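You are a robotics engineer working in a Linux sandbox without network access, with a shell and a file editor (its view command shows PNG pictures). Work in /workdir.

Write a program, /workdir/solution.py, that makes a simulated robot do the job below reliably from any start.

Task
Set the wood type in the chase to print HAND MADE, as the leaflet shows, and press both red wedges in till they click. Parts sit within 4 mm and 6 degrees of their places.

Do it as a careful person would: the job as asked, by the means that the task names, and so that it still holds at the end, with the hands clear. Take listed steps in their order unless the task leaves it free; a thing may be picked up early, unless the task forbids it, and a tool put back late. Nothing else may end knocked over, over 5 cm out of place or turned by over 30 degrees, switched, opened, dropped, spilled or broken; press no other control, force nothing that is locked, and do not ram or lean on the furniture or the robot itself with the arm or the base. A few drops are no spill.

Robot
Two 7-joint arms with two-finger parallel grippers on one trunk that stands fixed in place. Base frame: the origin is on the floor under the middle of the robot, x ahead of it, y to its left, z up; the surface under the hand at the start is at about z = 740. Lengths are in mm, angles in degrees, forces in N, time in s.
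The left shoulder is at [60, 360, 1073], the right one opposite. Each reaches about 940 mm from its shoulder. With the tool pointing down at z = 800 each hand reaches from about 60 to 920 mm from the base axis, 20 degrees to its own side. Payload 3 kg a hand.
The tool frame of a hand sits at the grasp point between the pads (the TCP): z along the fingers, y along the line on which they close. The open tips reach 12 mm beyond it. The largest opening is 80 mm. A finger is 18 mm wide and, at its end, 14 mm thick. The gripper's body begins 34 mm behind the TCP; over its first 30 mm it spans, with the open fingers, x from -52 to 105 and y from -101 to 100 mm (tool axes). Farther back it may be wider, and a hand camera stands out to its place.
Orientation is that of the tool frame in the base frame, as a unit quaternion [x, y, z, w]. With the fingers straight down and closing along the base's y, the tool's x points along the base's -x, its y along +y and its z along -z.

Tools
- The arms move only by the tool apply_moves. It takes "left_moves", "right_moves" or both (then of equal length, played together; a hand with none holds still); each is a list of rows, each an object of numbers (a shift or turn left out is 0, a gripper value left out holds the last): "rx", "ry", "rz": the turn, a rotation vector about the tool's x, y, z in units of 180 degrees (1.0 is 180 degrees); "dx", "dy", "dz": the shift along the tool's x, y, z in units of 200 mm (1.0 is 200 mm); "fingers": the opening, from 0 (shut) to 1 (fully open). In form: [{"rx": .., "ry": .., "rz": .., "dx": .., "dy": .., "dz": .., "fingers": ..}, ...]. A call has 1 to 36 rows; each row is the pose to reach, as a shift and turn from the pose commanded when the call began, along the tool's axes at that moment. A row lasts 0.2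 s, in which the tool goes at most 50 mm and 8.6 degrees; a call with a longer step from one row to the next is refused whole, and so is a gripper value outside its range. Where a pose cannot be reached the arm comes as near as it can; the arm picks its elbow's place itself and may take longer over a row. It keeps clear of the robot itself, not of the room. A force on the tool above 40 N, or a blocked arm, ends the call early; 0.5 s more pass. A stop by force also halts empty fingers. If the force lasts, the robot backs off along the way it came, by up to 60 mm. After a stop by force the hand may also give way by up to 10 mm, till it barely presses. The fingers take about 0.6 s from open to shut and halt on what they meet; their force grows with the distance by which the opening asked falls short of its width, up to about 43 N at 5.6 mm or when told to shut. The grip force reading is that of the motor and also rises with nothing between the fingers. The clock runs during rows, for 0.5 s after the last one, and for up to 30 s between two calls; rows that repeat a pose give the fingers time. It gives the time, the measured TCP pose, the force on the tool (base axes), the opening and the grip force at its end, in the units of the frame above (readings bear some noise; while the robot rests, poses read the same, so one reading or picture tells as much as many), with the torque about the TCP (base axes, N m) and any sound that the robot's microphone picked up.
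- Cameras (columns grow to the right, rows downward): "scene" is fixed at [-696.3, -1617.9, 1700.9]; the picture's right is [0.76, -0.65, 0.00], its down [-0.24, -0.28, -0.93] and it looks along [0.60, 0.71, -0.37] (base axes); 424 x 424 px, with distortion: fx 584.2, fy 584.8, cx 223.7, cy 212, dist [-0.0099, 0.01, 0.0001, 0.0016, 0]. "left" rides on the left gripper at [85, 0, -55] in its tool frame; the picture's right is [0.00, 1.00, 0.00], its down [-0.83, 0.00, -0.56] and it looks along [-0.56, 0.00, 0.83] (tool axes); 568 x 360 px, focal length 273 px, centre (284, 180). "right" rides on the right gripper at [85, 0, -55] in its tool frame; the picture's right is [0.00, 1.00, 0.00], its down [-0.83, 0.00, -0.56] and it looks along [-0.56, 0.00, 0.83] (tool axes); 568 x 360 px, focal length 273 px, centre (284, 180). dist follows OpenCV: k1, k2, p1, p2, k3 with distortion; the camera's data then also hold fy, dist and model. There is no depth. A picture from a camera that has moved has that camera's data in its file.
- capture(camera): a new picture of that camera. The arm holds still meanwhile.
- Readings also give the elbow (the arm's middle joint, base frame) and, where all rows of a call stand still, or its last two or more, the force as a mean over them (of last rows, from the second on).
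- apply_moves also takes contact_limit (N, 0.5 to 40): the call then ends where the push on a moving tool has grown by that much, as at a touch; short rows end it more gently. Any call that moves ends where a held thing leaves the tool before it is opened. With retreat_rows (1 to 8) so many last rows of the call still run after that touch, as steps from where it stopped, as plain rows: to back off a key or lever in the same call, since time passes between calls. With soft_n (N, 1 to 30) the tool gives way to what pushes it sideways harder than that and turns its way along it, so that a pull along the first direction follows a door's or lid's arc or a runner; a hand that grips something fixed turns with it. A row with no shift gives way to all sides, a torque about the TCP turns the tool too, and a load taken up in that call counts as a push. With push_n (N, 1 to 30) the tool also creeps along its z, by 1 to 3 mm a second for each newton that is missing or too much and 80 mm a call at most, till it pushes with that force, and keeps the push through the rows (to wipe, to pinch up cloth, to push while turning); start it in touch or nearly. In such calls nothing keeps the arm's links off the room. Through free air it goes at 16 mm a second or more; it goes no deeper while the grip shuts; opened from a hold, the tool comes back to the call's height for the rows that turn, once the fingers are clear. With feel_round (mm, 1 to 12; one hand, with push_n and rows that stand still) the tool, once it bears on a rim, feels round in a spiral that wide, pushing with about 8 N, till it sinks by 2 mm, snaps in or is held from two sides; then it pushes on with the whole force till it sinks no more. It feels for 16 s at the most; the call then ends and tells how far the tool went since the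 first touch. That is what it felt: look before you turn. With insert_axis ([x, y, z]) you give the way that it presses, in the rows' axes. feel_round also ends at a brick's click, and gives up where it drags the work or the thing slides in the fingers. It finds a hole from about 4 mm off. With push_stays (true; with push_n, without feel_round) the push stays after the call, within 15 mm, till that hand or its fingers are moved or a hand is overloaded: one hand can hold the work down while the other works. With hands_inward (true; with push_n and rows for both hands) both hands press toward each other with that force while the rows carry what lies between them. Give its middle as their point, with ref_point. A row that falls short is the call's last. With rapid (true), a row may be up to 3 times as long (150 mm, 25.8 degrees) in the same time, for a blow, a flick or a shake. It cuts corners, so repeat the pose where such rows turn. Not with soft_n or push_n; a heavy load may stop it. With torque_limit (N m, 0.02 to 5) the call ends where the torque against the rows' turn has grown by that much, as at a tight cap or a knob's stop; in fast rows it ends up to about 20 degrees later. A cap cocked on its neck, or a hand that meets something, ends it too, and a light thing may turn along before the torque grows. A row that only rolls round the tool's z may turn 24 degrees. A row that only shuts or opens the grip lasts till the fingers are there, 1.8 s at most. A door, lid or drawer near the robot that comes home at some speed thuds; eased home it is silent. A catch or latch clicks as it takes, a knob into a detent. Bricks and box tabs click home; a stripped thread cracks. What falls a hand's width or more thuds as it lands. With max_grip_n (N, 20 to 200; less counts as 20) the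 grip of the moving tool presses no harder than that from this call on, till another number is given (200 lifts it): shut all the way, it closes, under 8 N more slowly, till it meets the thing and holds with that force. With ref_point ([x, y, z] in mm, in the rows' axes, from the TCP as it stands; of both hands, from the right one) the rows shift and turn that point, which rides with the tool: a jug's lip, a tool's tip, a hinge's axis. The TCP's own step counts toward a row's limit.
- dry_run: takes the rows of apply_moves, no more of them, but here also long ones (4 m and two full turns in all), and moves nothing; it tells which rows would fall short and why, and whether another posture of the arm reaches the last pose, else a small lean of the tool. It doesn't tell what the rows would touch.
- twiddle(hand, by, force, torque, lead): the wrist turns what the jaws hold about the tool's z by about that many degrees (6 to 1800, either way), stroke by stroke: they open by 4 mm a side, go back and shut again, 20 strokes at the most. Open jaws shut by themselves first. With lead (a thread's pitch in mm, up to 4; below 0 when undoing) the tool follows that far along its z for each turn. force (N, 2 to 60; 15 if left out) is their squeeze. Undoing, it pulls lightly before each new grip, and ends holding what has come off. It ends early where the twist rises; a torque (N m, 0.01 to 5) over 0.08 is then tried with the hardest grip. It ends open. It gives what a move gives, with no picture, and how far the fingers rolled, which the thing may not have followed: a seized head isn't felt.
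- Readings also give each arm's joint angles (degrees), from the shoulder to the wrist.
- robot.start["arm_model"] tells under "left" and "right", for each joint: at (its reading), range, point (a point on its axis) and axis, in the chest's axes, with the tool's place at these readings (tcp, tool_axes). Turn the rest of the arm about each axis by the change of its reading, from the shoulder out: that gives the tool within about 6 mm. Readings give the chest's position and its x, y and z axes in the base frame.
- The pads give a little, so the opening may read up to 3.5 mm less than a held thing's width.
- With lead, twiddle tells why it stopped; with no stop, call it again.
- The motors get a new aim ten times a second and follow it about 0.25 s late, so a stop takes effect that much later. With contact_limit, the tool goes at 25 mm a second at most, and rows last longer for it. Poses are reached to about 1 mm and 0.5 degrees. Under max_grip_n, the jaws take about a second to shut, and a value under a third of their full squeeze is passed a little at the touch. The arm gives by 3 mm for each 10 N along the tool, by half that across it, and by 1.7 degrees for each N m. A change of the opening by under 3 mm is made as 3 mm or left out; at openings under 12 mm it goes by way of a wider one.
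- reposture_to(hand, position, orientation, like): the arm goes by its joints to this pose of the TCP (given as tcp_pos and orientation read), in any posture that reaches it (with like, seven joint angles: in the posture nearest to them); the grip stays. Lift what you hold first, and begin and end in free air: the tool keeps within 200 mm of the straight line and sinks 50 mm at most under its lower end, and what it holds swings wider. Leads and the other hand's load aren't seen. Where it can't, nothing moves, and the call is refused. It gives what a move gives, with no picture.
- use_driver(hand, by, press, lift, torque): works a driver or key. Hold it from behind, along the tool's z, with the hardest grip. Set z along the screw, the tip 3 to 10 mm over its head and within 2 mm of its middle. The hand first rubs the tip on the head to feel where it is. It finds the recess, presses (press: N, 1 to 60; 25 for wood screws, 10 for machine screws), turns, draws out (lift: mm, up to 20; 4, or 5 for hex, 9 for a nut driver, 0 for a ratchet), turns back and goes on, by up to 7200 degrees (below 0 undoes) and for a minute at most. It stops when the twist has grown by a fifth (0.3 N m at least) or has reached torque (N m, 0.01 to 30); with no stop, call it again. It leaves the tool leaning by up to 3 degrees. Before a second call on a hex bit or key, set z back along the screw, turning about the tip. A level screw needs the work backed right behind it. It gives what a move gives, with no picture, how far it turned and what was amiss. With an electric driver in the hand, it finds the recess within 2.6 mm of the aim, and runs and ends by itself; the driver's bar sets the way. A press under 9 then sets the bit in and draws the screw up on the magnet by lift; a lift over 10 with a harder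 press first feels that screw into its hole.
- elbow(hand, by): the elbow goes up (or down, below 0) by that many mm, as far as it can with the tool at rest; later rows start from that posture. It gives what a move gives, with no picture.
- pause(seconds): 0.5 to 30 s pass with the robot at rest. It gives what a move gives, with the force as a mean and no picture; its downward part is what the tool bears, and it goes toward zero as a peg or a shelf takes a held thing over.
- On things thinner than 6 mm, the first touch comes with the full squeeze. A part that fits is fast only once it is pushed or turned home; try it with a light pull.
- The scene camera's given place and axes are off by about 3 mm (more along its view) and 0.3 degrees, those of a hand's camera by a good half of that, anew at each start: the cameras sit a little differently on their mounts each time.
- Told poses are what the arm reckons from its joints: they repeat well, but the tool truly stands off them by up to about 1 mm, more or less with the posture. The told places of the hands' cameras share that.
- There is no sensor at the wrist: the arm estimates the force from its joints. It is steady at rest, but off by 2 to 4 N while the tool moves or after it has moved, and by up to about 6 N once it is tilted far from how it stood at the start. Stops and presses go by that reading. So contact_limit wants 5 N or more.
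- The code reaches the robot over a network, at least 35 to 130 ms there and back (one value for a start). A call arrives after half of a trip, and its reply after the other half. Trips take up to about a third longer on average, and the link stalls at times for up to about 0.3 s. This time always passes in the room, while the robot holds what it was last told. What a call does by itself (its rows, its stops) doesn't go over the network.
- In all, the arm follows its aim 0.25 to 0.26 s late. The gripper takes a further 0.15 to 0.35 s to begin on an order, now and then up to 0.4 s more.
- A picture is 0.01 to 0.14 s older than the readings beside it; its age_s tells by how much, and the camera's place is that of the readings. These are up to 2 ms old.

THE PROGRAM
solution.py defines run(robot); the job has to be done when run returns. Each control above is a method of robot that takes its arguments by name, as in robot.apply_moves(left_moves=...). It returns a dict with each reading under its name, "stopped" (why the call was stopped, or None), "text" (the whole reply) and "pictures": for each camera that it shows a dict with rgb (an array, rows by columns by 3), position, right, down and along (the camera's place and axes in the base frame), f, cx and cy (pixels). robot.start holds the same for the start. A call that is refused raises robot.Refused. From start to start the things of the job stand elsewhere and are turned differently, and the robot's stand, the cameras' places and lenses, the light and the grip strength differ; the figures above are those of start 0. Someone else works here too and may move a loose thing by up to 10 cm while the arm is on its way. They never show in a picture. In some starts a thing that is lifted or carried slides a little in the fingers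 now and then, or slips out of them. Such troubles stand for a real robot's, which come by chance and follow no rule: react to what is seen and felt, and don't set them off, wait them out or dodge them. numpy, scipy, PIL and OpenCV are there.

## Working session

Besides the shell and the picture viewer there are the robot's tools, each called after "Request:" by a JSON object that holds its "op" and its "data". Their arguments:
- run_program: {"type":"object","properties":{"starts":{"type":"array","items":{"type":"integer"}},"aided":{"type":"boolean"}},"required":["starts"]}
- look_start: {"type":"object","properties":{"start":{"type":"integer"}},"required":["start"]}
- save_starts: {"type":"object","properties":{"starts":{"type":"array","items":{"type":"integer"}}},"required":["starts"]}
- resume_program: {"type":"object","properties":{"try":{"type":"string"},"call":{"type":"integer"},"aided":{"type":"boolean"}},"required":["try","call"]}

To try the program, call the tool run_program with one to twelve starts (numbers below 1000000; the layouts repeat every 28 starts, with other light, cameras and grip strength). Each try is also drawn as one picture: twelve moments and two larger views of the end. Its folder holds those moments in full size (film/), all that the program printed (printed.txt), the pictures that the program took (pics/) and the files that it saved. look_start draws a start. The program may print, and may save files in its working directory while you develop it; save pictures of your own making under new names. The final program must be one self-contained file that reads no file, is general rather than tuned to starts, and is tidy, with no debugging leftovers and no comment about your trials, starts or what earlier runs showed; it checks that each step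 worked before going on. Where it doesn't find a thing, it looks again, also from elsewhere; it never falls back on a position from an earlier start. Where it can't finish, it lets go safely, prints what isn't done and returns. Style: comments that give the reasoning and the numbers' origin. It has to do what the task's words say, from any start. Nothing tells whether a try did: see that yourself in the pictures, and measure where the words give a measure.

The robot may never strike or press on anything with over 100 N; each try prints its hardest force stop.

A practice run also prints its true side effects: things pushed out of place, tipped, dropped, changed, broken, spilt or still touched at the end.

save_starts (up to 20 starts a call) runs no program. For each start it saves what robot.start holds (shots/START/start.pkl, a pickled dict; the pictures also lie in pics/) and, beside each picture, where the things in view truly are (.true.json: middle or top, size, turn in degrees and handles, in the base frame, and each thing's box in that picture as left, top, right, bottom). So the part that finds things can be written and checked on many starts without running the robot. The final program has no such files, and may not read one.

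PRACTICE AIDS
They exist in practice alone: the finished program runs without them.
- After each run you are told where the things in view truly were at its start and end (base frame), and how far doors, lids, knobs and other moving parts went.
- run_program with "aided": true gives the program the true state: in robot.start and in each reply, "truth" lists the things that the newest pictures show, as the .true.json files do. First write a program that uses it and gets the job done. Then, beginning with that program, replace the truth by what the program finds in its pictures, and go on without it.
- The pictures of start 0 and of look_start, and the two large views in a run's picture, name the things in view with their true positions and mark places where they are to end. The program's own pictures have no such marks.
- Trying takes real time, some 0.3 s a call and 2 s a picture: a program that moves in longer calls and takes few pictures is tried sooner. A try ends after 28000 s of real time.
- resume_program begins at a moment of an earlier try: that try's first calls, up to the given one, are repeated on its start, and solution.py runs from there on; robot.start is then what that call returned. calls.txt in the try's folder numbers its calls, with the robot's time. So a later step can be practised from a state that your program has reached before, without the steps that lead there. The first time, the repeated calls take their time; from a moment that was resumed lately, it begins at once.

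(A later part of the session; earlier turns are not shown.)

View /workdir/dev/m.png

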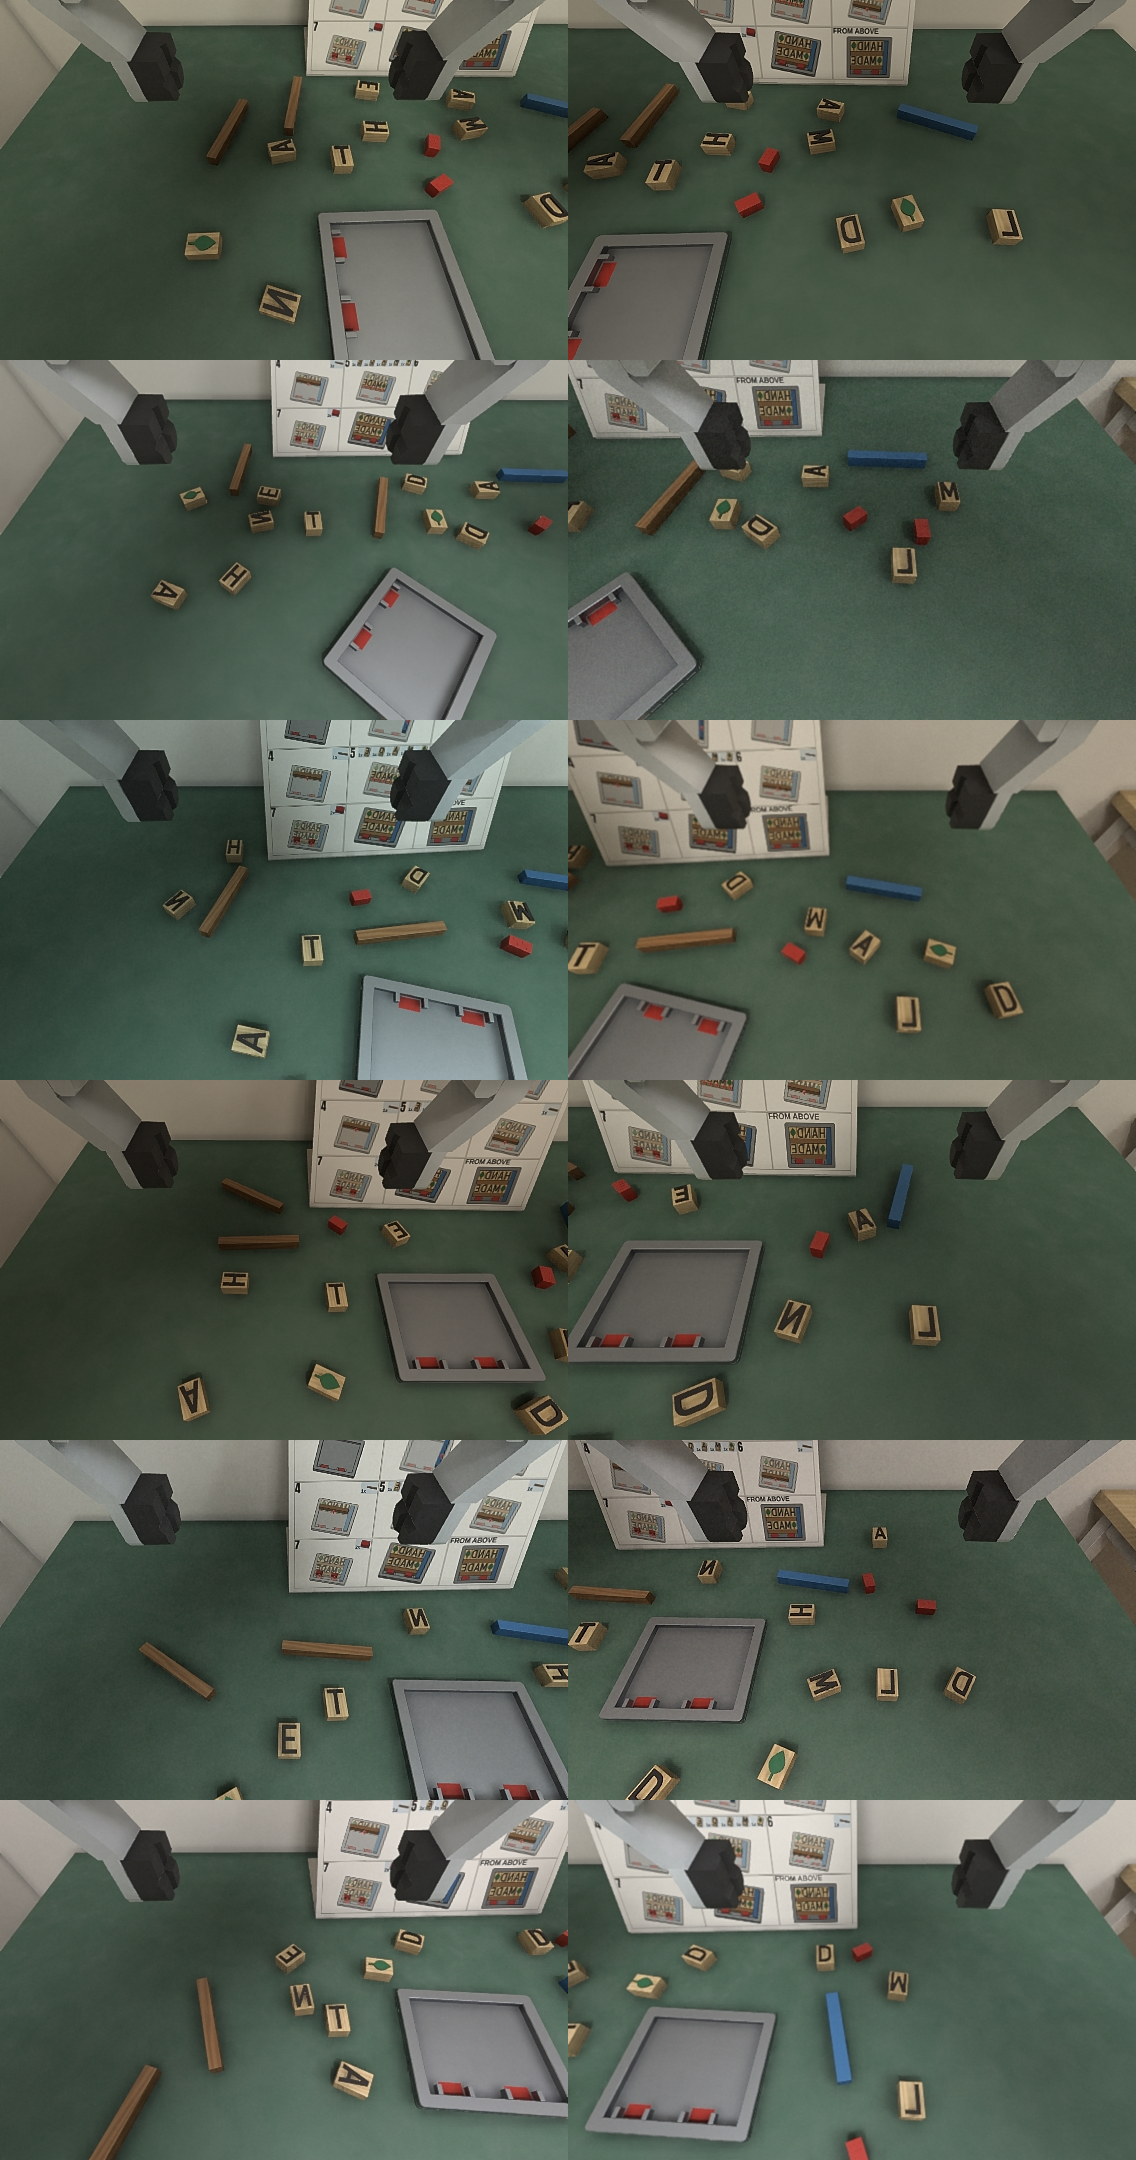

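```bash
cd /workdir; cat > dev/base.py <<'E'
import numpy as np, cv2, pickle
from scipy.spatial.transform import Rotation as Rot
def down(yaw, pitch=0.0):
    return Rot.from_euler('z',yaw,degrees=True)*Rot.from_euler('y',-pitch,degrees=True)*Rot.from_quat([0,1,0,0])
class H:
    def __init__(s,robot,name):
        s.r=robot; s.n=name; s.read(robot.start); s.p=s.mp.copy(); s.R=s.mR
    def read(s,o):
        s.o=o; s.mp=np.array(o[s.n+'_tcp_pos']); s.mR=Rot.from_quat(o[s.n+'_orientation'])
    def go(s,p,R=None,fingers=None,step=45,hold=0,**kw):
        R=s.R if R is None else R
        p=np.array(p,float)
        d=s.R.inv().apply(p-s.p); rv=(s.R.inv()*R).as_rotvec(degrees=True)
        n=int(max(1,np.ceil(np.linalg.norm(d)/step),np.ceil(np.linalg.norm(rv)/8)))
        rows=[]
        for i in list(range(1,n+1))+[n]*hold:
            a=i/n
            row=dict(dx=d[0]*a/200,dy=d[1]*a/200,dz=d[2]*a/200,rx=rv[0]*a/180,ry=rv[1]*a/180,rz=rv[2]*a/180)
            if fingers is not None: row['fingers']=fingers/80
            rows.append({k:float(v) for k,v in row.items()})
        o=s.r.apply_moves(**{s.n+'_moves':rows},**kw)
        s.read(o)
        if o['stopped']: s.p=s.mp.copy(); s.R=s.mR
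        else: s.p=p; s.R=R
        print(s.n,'go',p.round(1),'->',s.mp,'err',(s.mp-p).round(1),(R.inv()*s.mR).as_rotvec(degrees=True).round(2),o['stopped'],o[s.n+'_ft_force'],o[s.n+'_grip_width'],o['t'])
        return o
    def cap(s):
        o=s.r.capture(camera=s.n); return o['pictures'][s.n]
E
cat dev/base.py > solution.py; cat >> solution.py <<'E'
def run(robot):
    R=H(robot,'right'); L=H(robot,'left')
    o=L.go([500,400,1050]); print(o['text']); print(o.keys(), o['pictures'].keys())
    R.go([750,-30,1000],down(0,25)); R.cap()
    R.go([830,-30,960],down(0,25)); R.cap()
    R.go([830,-110,960],down(0,25)); R.cap()
    R.go([830,50,960],down(0,25)); R.cap()
    R.go([830,-110,870],down(0,25)); R.cap()
    R.go([830,-30,870],down(0,25)); R.cap()
    R.go([830,50,870],down(0,25)); R.cap()
    R.go([600,-20,900],down(0,0)); R.cap()
    R.go([560,-20,800],down(0,0)); R.cap()
    R.go([600,-20,850],down(0,-30)); R.cap()
    R.go([600,-20,850],down(90,0)); R.cap()
    R.go([540,-20,800],down(90,0)); R.cap()
    o=robot.capture(camera='scene'); print(o['text'])
E
```

```text
(no output)
```

```bash
cd /workdir; python3 -c "
import pickle,numpy as np
from PIL import Image
s=pickle.load(open('shots/0/start.pkl','rb'))
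def ray(p,u,v):
    d=p['along']+p['right']*(u-p['cx'])/p['f']+p['down']*(v-p['cy'])/p['f']; return d
def hit(p,u,v,z):
    d=ray(p,u,v); return p['position']+d*(z-p['position'][2])/d[2]
p=s['pictures']['right']
print(hit(p,279,232,745),hit(p,567,228,745))
p=s['pictures']['left']
print(hit(p,251,243,745),hit(p,2,247,745))
Image.open('shots/0/pics/000_scene.png').resize((1272,1272),Image.LANCZOS).save('dev/m.png')
"
```

```text
[ 842.98073372 -238.2238392   745.        ] [833.52413821 293.4564805  745.        ]
[842.2220977  174.63360971 745.        ] [ 853.40345625 -297.65876641  745.        ]
```

View /workdir/dev/m.png

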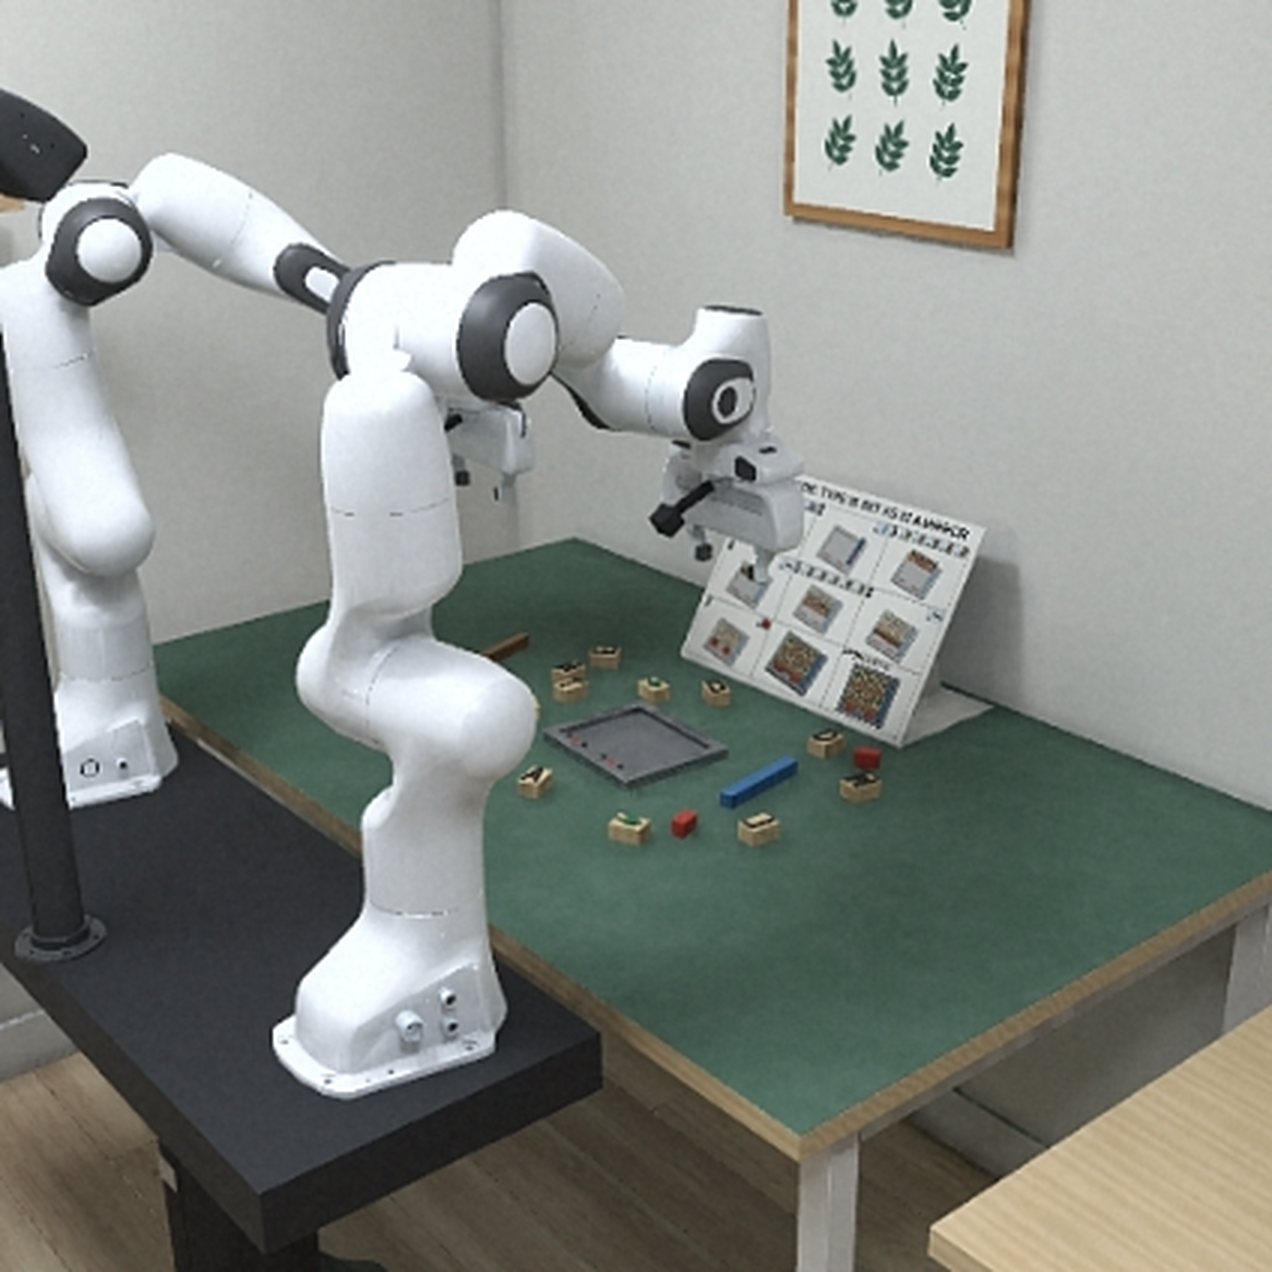

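Request:
{"op": "run_program", "data": {"starts": [0], "aided": true}}

```text
start 0: the program ran to its end; ended at 25 s after 26 calls; force stops 0; side effects: none; picture: runs/003_start0/film.png
truly, at the start (base frame, mm): iron chase middle [589.0, -19.0, 747.0], turned -94.0 degrees; letter a block middle [421.0, -34.0, 752.0], turned -63.0 degrees; letter n block middle [658.0, 213.0, 752.0], turned 98.0 degrees; letter d block middle [771.0, -185.0, 752.0], turned 94.0 degrees; leaf block middle [713.0, 91.0, 752.0], turned 170.0 degrees; leaf block middle [432.0, -203.0, 752.0], turned -156.0 degrees; letter m block middle [713.0, -302.0, 752.0], turned 81.0 degrees; letter a block middle [544.0, 154.0, 752.0], turned 155.0 degrees; letter d block middle [771.0, 27.0, 752.0], turned 156.0 degrees; letter e block middle [735.0, 228.0, 752.0], turned -137.0 degrees; spacing bar middle [492.0, 423.0, 749.0], turned -17.0 degrees; spacing bar middle [624.0, 343.0, 749.0], turned 16.0 degrees; side stick middle [631.0, -209.0, 749.0], turned -171.0 degrees; locking wedge middle [780.0, -248.0, 750.0], turned -60.0 degrees; locking wedge middle [489.0, -235.0, 750.0], turned -162.0 degrees; letter t block middle [625.0, 165.0, 752.0], turned -88.0 degrees
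truly, at the end (base frame, mm): iron chase middle [589.0, -19.0, 747.0], turned -94.0 degrees; letter a block middle [421.0, -34.0, 752.0], turned -63.0 degrees; letter n block middle [658.0, 213.0, 752.0], turned 98.0 degrees; letter d block middle [771.0, -185.0, 752.0], turned 94.0 degrees; leaf block middle [713.0, 91.0, 752.0], turned 170.0 degrees; leaf block middle [432.0, -203.0, 752.0], turned -156.0 degrees; letter m block middle [713.0, -302.0, 752.0], turned 81.0 degrees; letter a block middle [544.0, 154.0, 752.0], turned 155.0 degrees; letter d block middle [771.0, 27.0, 752.0], turned 156.0 degrees; letter e block middle [735.0, 228.0, 752.0], turned -137.0 degrees; spacing bar middle [492.0, 423.0, 749.0], turned -17.0 degrees; spacing bar middle [624.0, 343.0, 749.0], turned 16.0 degrees; side stick middle [631.0, -209.0, 749.0], turned -171.0 degrees; locking wedge middle [780.0, -248.0, 750.0], turned -60.0 degrees; locking wedge middle [489.0, -235.0, 750.0], turned -162.0 degrees; letter t block middle [625.0, 165.0, 752.0], turned -88.0 degrees
t angles: [-0.7, -16.9, -4.5, 140.2, -1.3, 56.5, -4.4]
left_elbow: [47.2, 366.0, 1399.1]
right_tcp_pos: [562.2, -226.8, 1056.6]
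right_orientation: [0.001, 1.0, 0.0, 0.0]
right_ft_force: [-2.3, -0.5, -1.4]
right_ft_torque: [0.28, -0.09, 0.02]
right_grip_width: 80.1
right_gripper_force: 0.0
right_joint angles: [9.8, -3.9, 5.0, 125.4, 0.4, 58.5, 14.6]
right_elbow: [118.3, -343.0, 1394.1]
left joints allow a turn about the tool's z of: [250.0, -130.0]
chest position: [0.2, -0.2, 1073.0]
chest axes: [[1.0, 0.0001, -0.0002], [-0.0001, 1.0, 0.0001], [0.0002, -0.0001, 1.0]]
dict_keys(['stopped', 'text', 't', 'left_tcp_pos', 'left_orientation', 'left_ft_force', 'left_ft_torque', 'left_grip_width', 'left_gripper_force', 'left_joint angles', 'left_elbow', 'right_tcp_pos', 'right_orientation', 'right_ft_force', 'right_ft_torque', 'right_grip_width', 'right_gripper_force', 'right_joint angles', 'right_elbow', "left joints allow a turn about the tool's z of", 'chest position', 'chest axes', 'truth', 'pictures']) dict_keys([])
right go [ 750.  -30. 1000.] -> [ 749.2  -29.5 1000.1] err [-0.8  0.5  0.1] [0.02 0.29 0.11] None [-1.2, 0.2, 0.0] 80.1 3.4
right go [830. -30. 960.] -> [829.6 -29.5 959.4] err [-0.4  0.5 -0.6] [0.   0.29 0.  ] None [-1.2, 0.2, 0.8] 80.1 4.7
right go [ 830. -110.  960.] -> [ 830.  -107.7  960.1] err [0.  2.3 0.1] [-0.11  0.18  0.02] None [-0.9, 1.1, 1.1] 80.1 6.6
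right go [830.  50. 960.] -> [829.9  51.9 960.3] err [-0.1  1.9  0.3] [0.   0.18 0.  ] None [-0.3, -0.2, -0.4] 80.1 8.3
right go [ 830. -110.  870.] -> [ 829.7 -108.2  869.9] err [-0.3  1.8 -0.1] [-0.11  0.04  0.02] None [0.4, -0.4, 0.4] 80.1 10.2
right go [830. -30. 870.] -> [830.3 -30.3 870. ] err [ 0.3 -0.3  0. ] [-0.11  0.18  0.02] None [-1.7, 0.3, 0.5] 80.1 12.1
right go [830.  50. 870.] -> [829.5  50.  869.1] err [-0.5  0.  -0.9] [0.   0.18 0.  ] None [-0.9, -0.5, -0.1] 80.1 13.5
right go [600. -20. 900.] -> [600.4 -19.1 899.7] err [ 0.4  0.9 -0.3] [-0.11 -0.11  0.11] None [0.5, 0.3, 0.3] 80.1 16.3
right go [560. -20. 800.] -> [559.9 -20.3 800.1] err [-0.1 -0.3  0.1] [-0.11 -0.23  0.11] None [-1.3, -1.1, -1.4] 80.1 18.4
right go [600. -20. 850.] -> [599.7 -19.6 850.1] err [-0.3  0.4  0.1] [-0.22 -0.09 -0.06] None [-2.8, -0.6, -0.5] 80.1 20.0
right go [600. -20. 850.] -> [600.3 -19.5 850.6] err [0.3 0.5 0.6] [ 0.08  0.08 -0.16] None [-0.5, 1.8, 0.2] 80.1 23.1
right go [540. -20. 800.] -> [539.8 -20.2 800.2] err [-0.2 -0.2  0.2] [0.24 0.08 0.08] None [-0.1, -0.8, -1.6] 80.1 24.3
taken
```

```bash
cd /workdir; ls -R runs/003_start0 | head -80; cat runs/003_start0/calls.txt | cut -c1-200 | head
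```

```text
runs/003_start0:
calls.txt
film
film.png
pics
printed.txt
solution.py

runs/003_start0/film:
00_0s.png
01_7s.png
02_7s.png
03_12s.png
04_12s.png
05_18s.png
06_18s.png
07_24s.png
08_24s.png
09_24s.png
10_24s.png
11_25s.png

runs/003_start0/pics:
000_left.json
000_left.png
000_right.json
000_right.png
000_scene.json
000_scene.png
003_right.json
003_right.png
005_right.json
005_right.png
008_right.json
008_right.png
010_right.json
010_right.png
012_right.json
012_right.png
015_right.json
015_right.png
017_right.json
017_right.png
019_right.json
019_right.png
022_right.json
022_right.png
024_right.json
024_right.png
026_right.json
026_right.png
029_right.json
029_right.png
030_scene.json
030_scene.png
1 1.4 s apply_moves
2 3.4 s apply_moves
3 3.5 s capture
4 4.7 s apply_moves
5 4.8 s capture
6 6.6 s apply_moves
7 6.7 s capture
8 8.3 s apply_moves
9 8.4 s capture
10 10.2 s apply_moves
```

```bash
cd /workdir; cat > dev/mont.py <<'E'
import sys
from PIL import Image
def mont(files,out='/workdir/dev/m.png',cols=2,scale=1.0,rot=True):
    ims=[Image.open(f).convert('RGB') for f in files]
    if rot: ims=[i.rotate(180) for i in ims]
    ims=[i.resize((int(i.width*scale),int(i.height*scale)),Image.LANCZOS) for i in ims]
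    w=max(i.width for i in ims);h=max(i.height for i in ims)
    W=Image.new('RGB',(w*cols,h*((len(ims)+cols-1)//cols)))
    for i,im in enumerate(ims): W.paste(im,((i%cols)*w,(i//cols)*h))
    W.save(out)
if __name__=='__main__':
    mont(sys.argv[4:],sys.argv[1],int(sys.argv[2]),float(sys.argv[3]))
E
P=runs/003_start0/pics; python3 dev/mont.py dev/m.png 2 1.7 $P/003_right.png $P/005_right.png $P/008_right.png $P/010_right.png;  python3 dev/mont.py dev/m2.png 1 2.2 $P/012_right.png $P/015_right.png $P/017_right.png
```

```text
(no output)
```

View /workdir/dev/m.png

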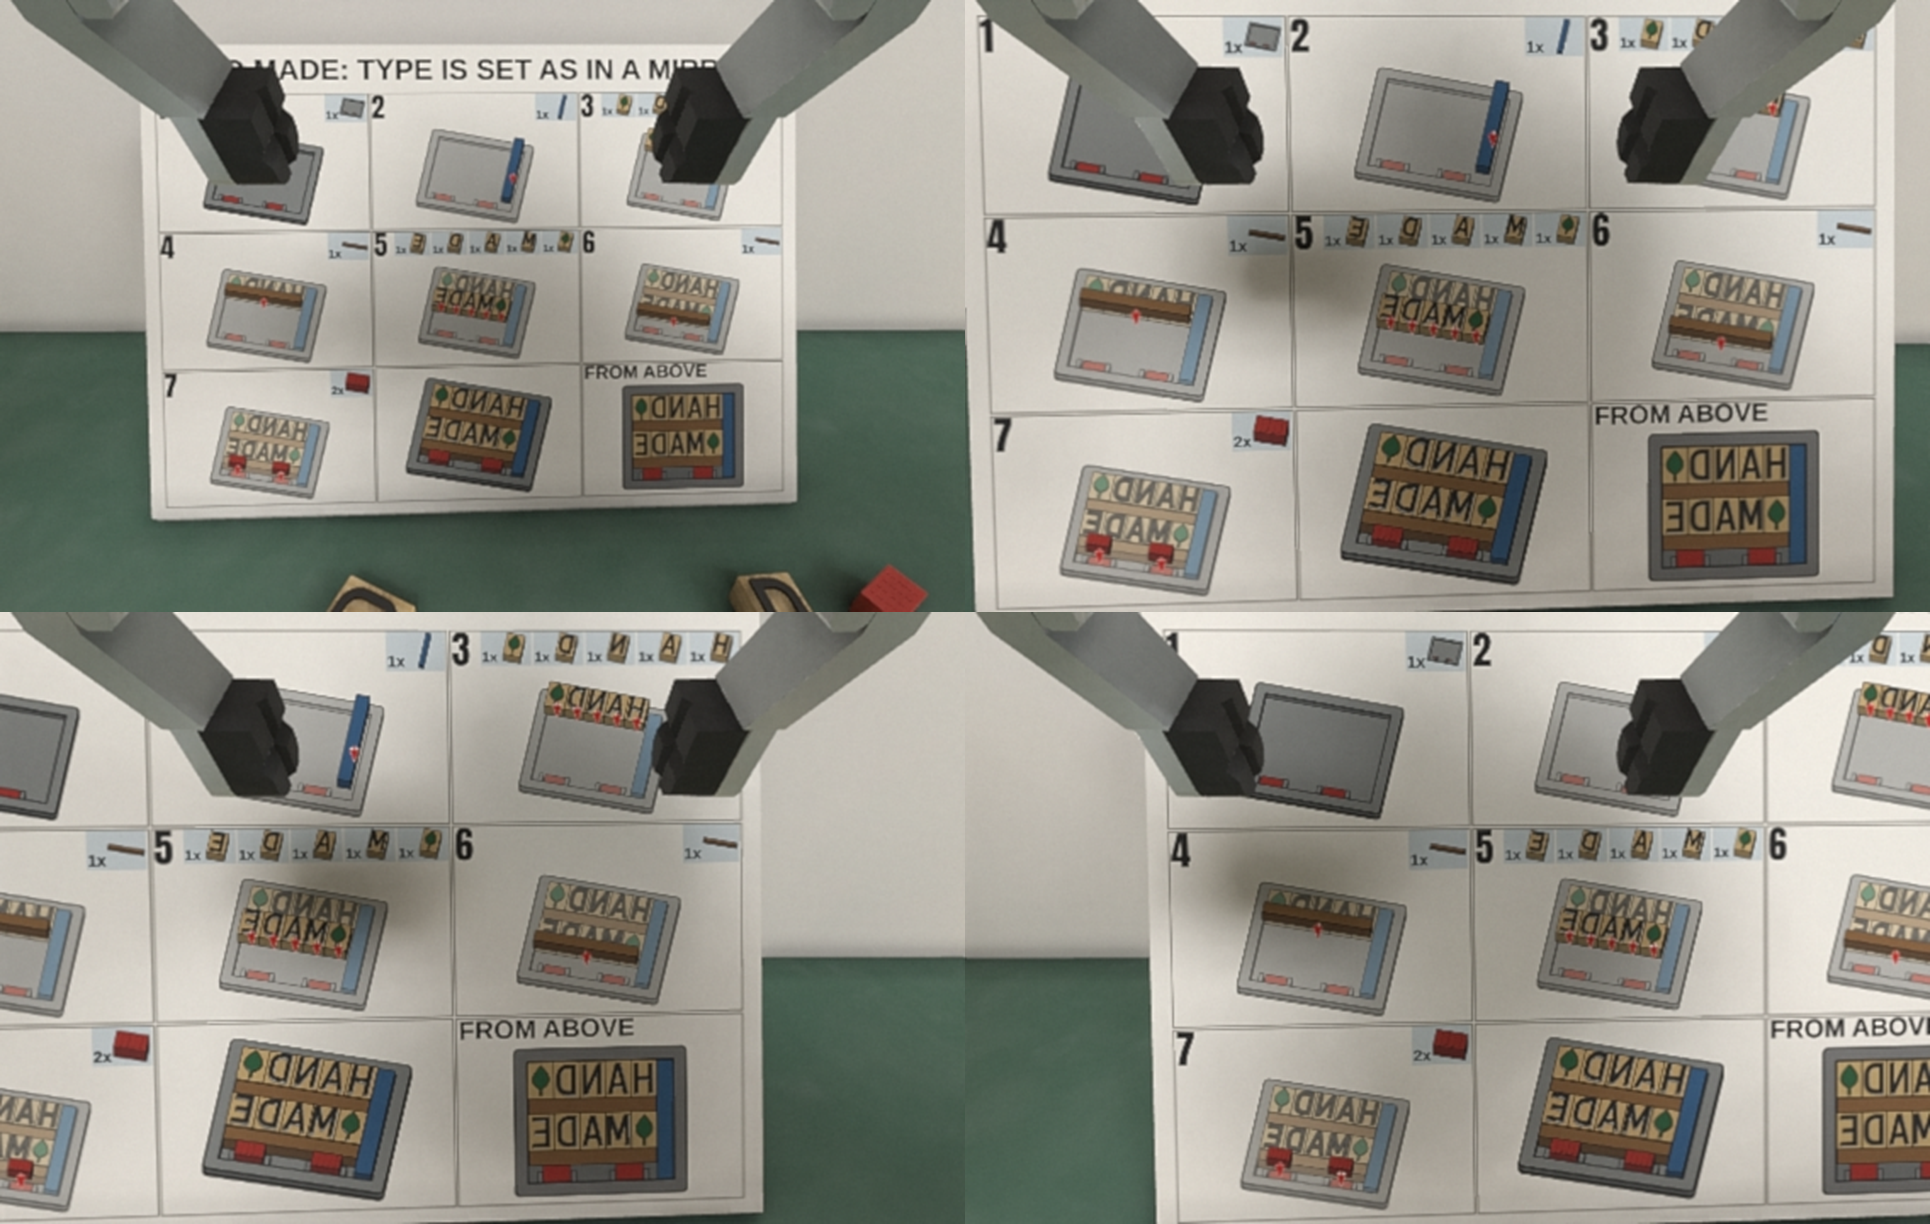

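View /workdir/dev/m2.png

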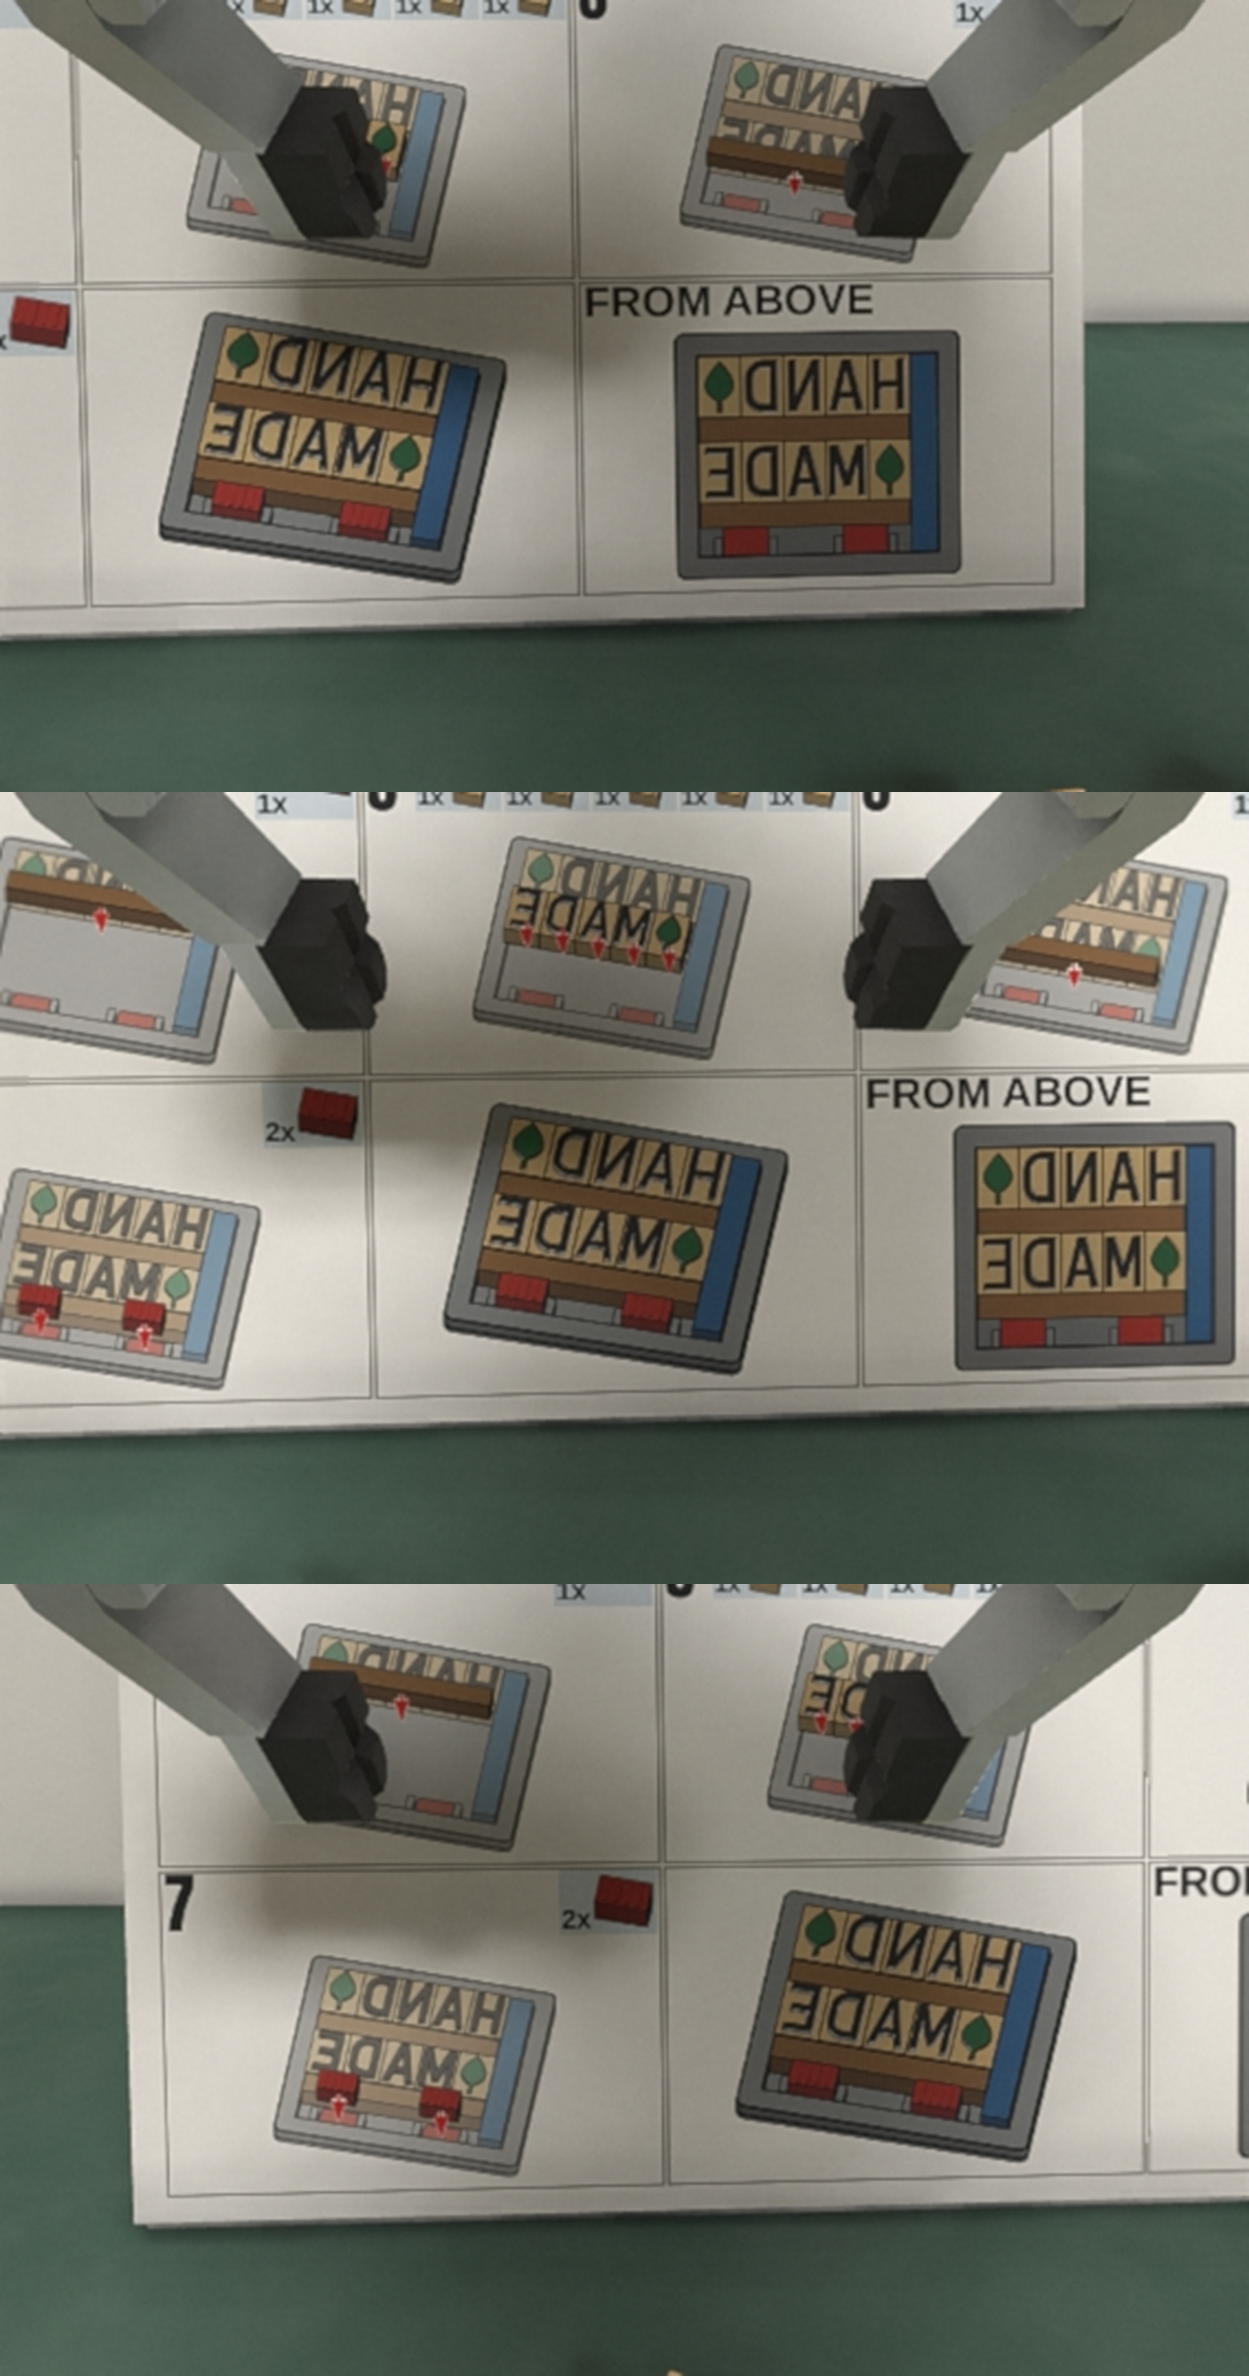

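```bash
cd /workdir; P=runs/003_start0/pics; python3 dev/mont.py dev/m.png 2 1.7 $P/019_right.png $P/022_right.png $P/024_right.png $P/026_right.png $P/029_right.png
```

```text
(no output)
```

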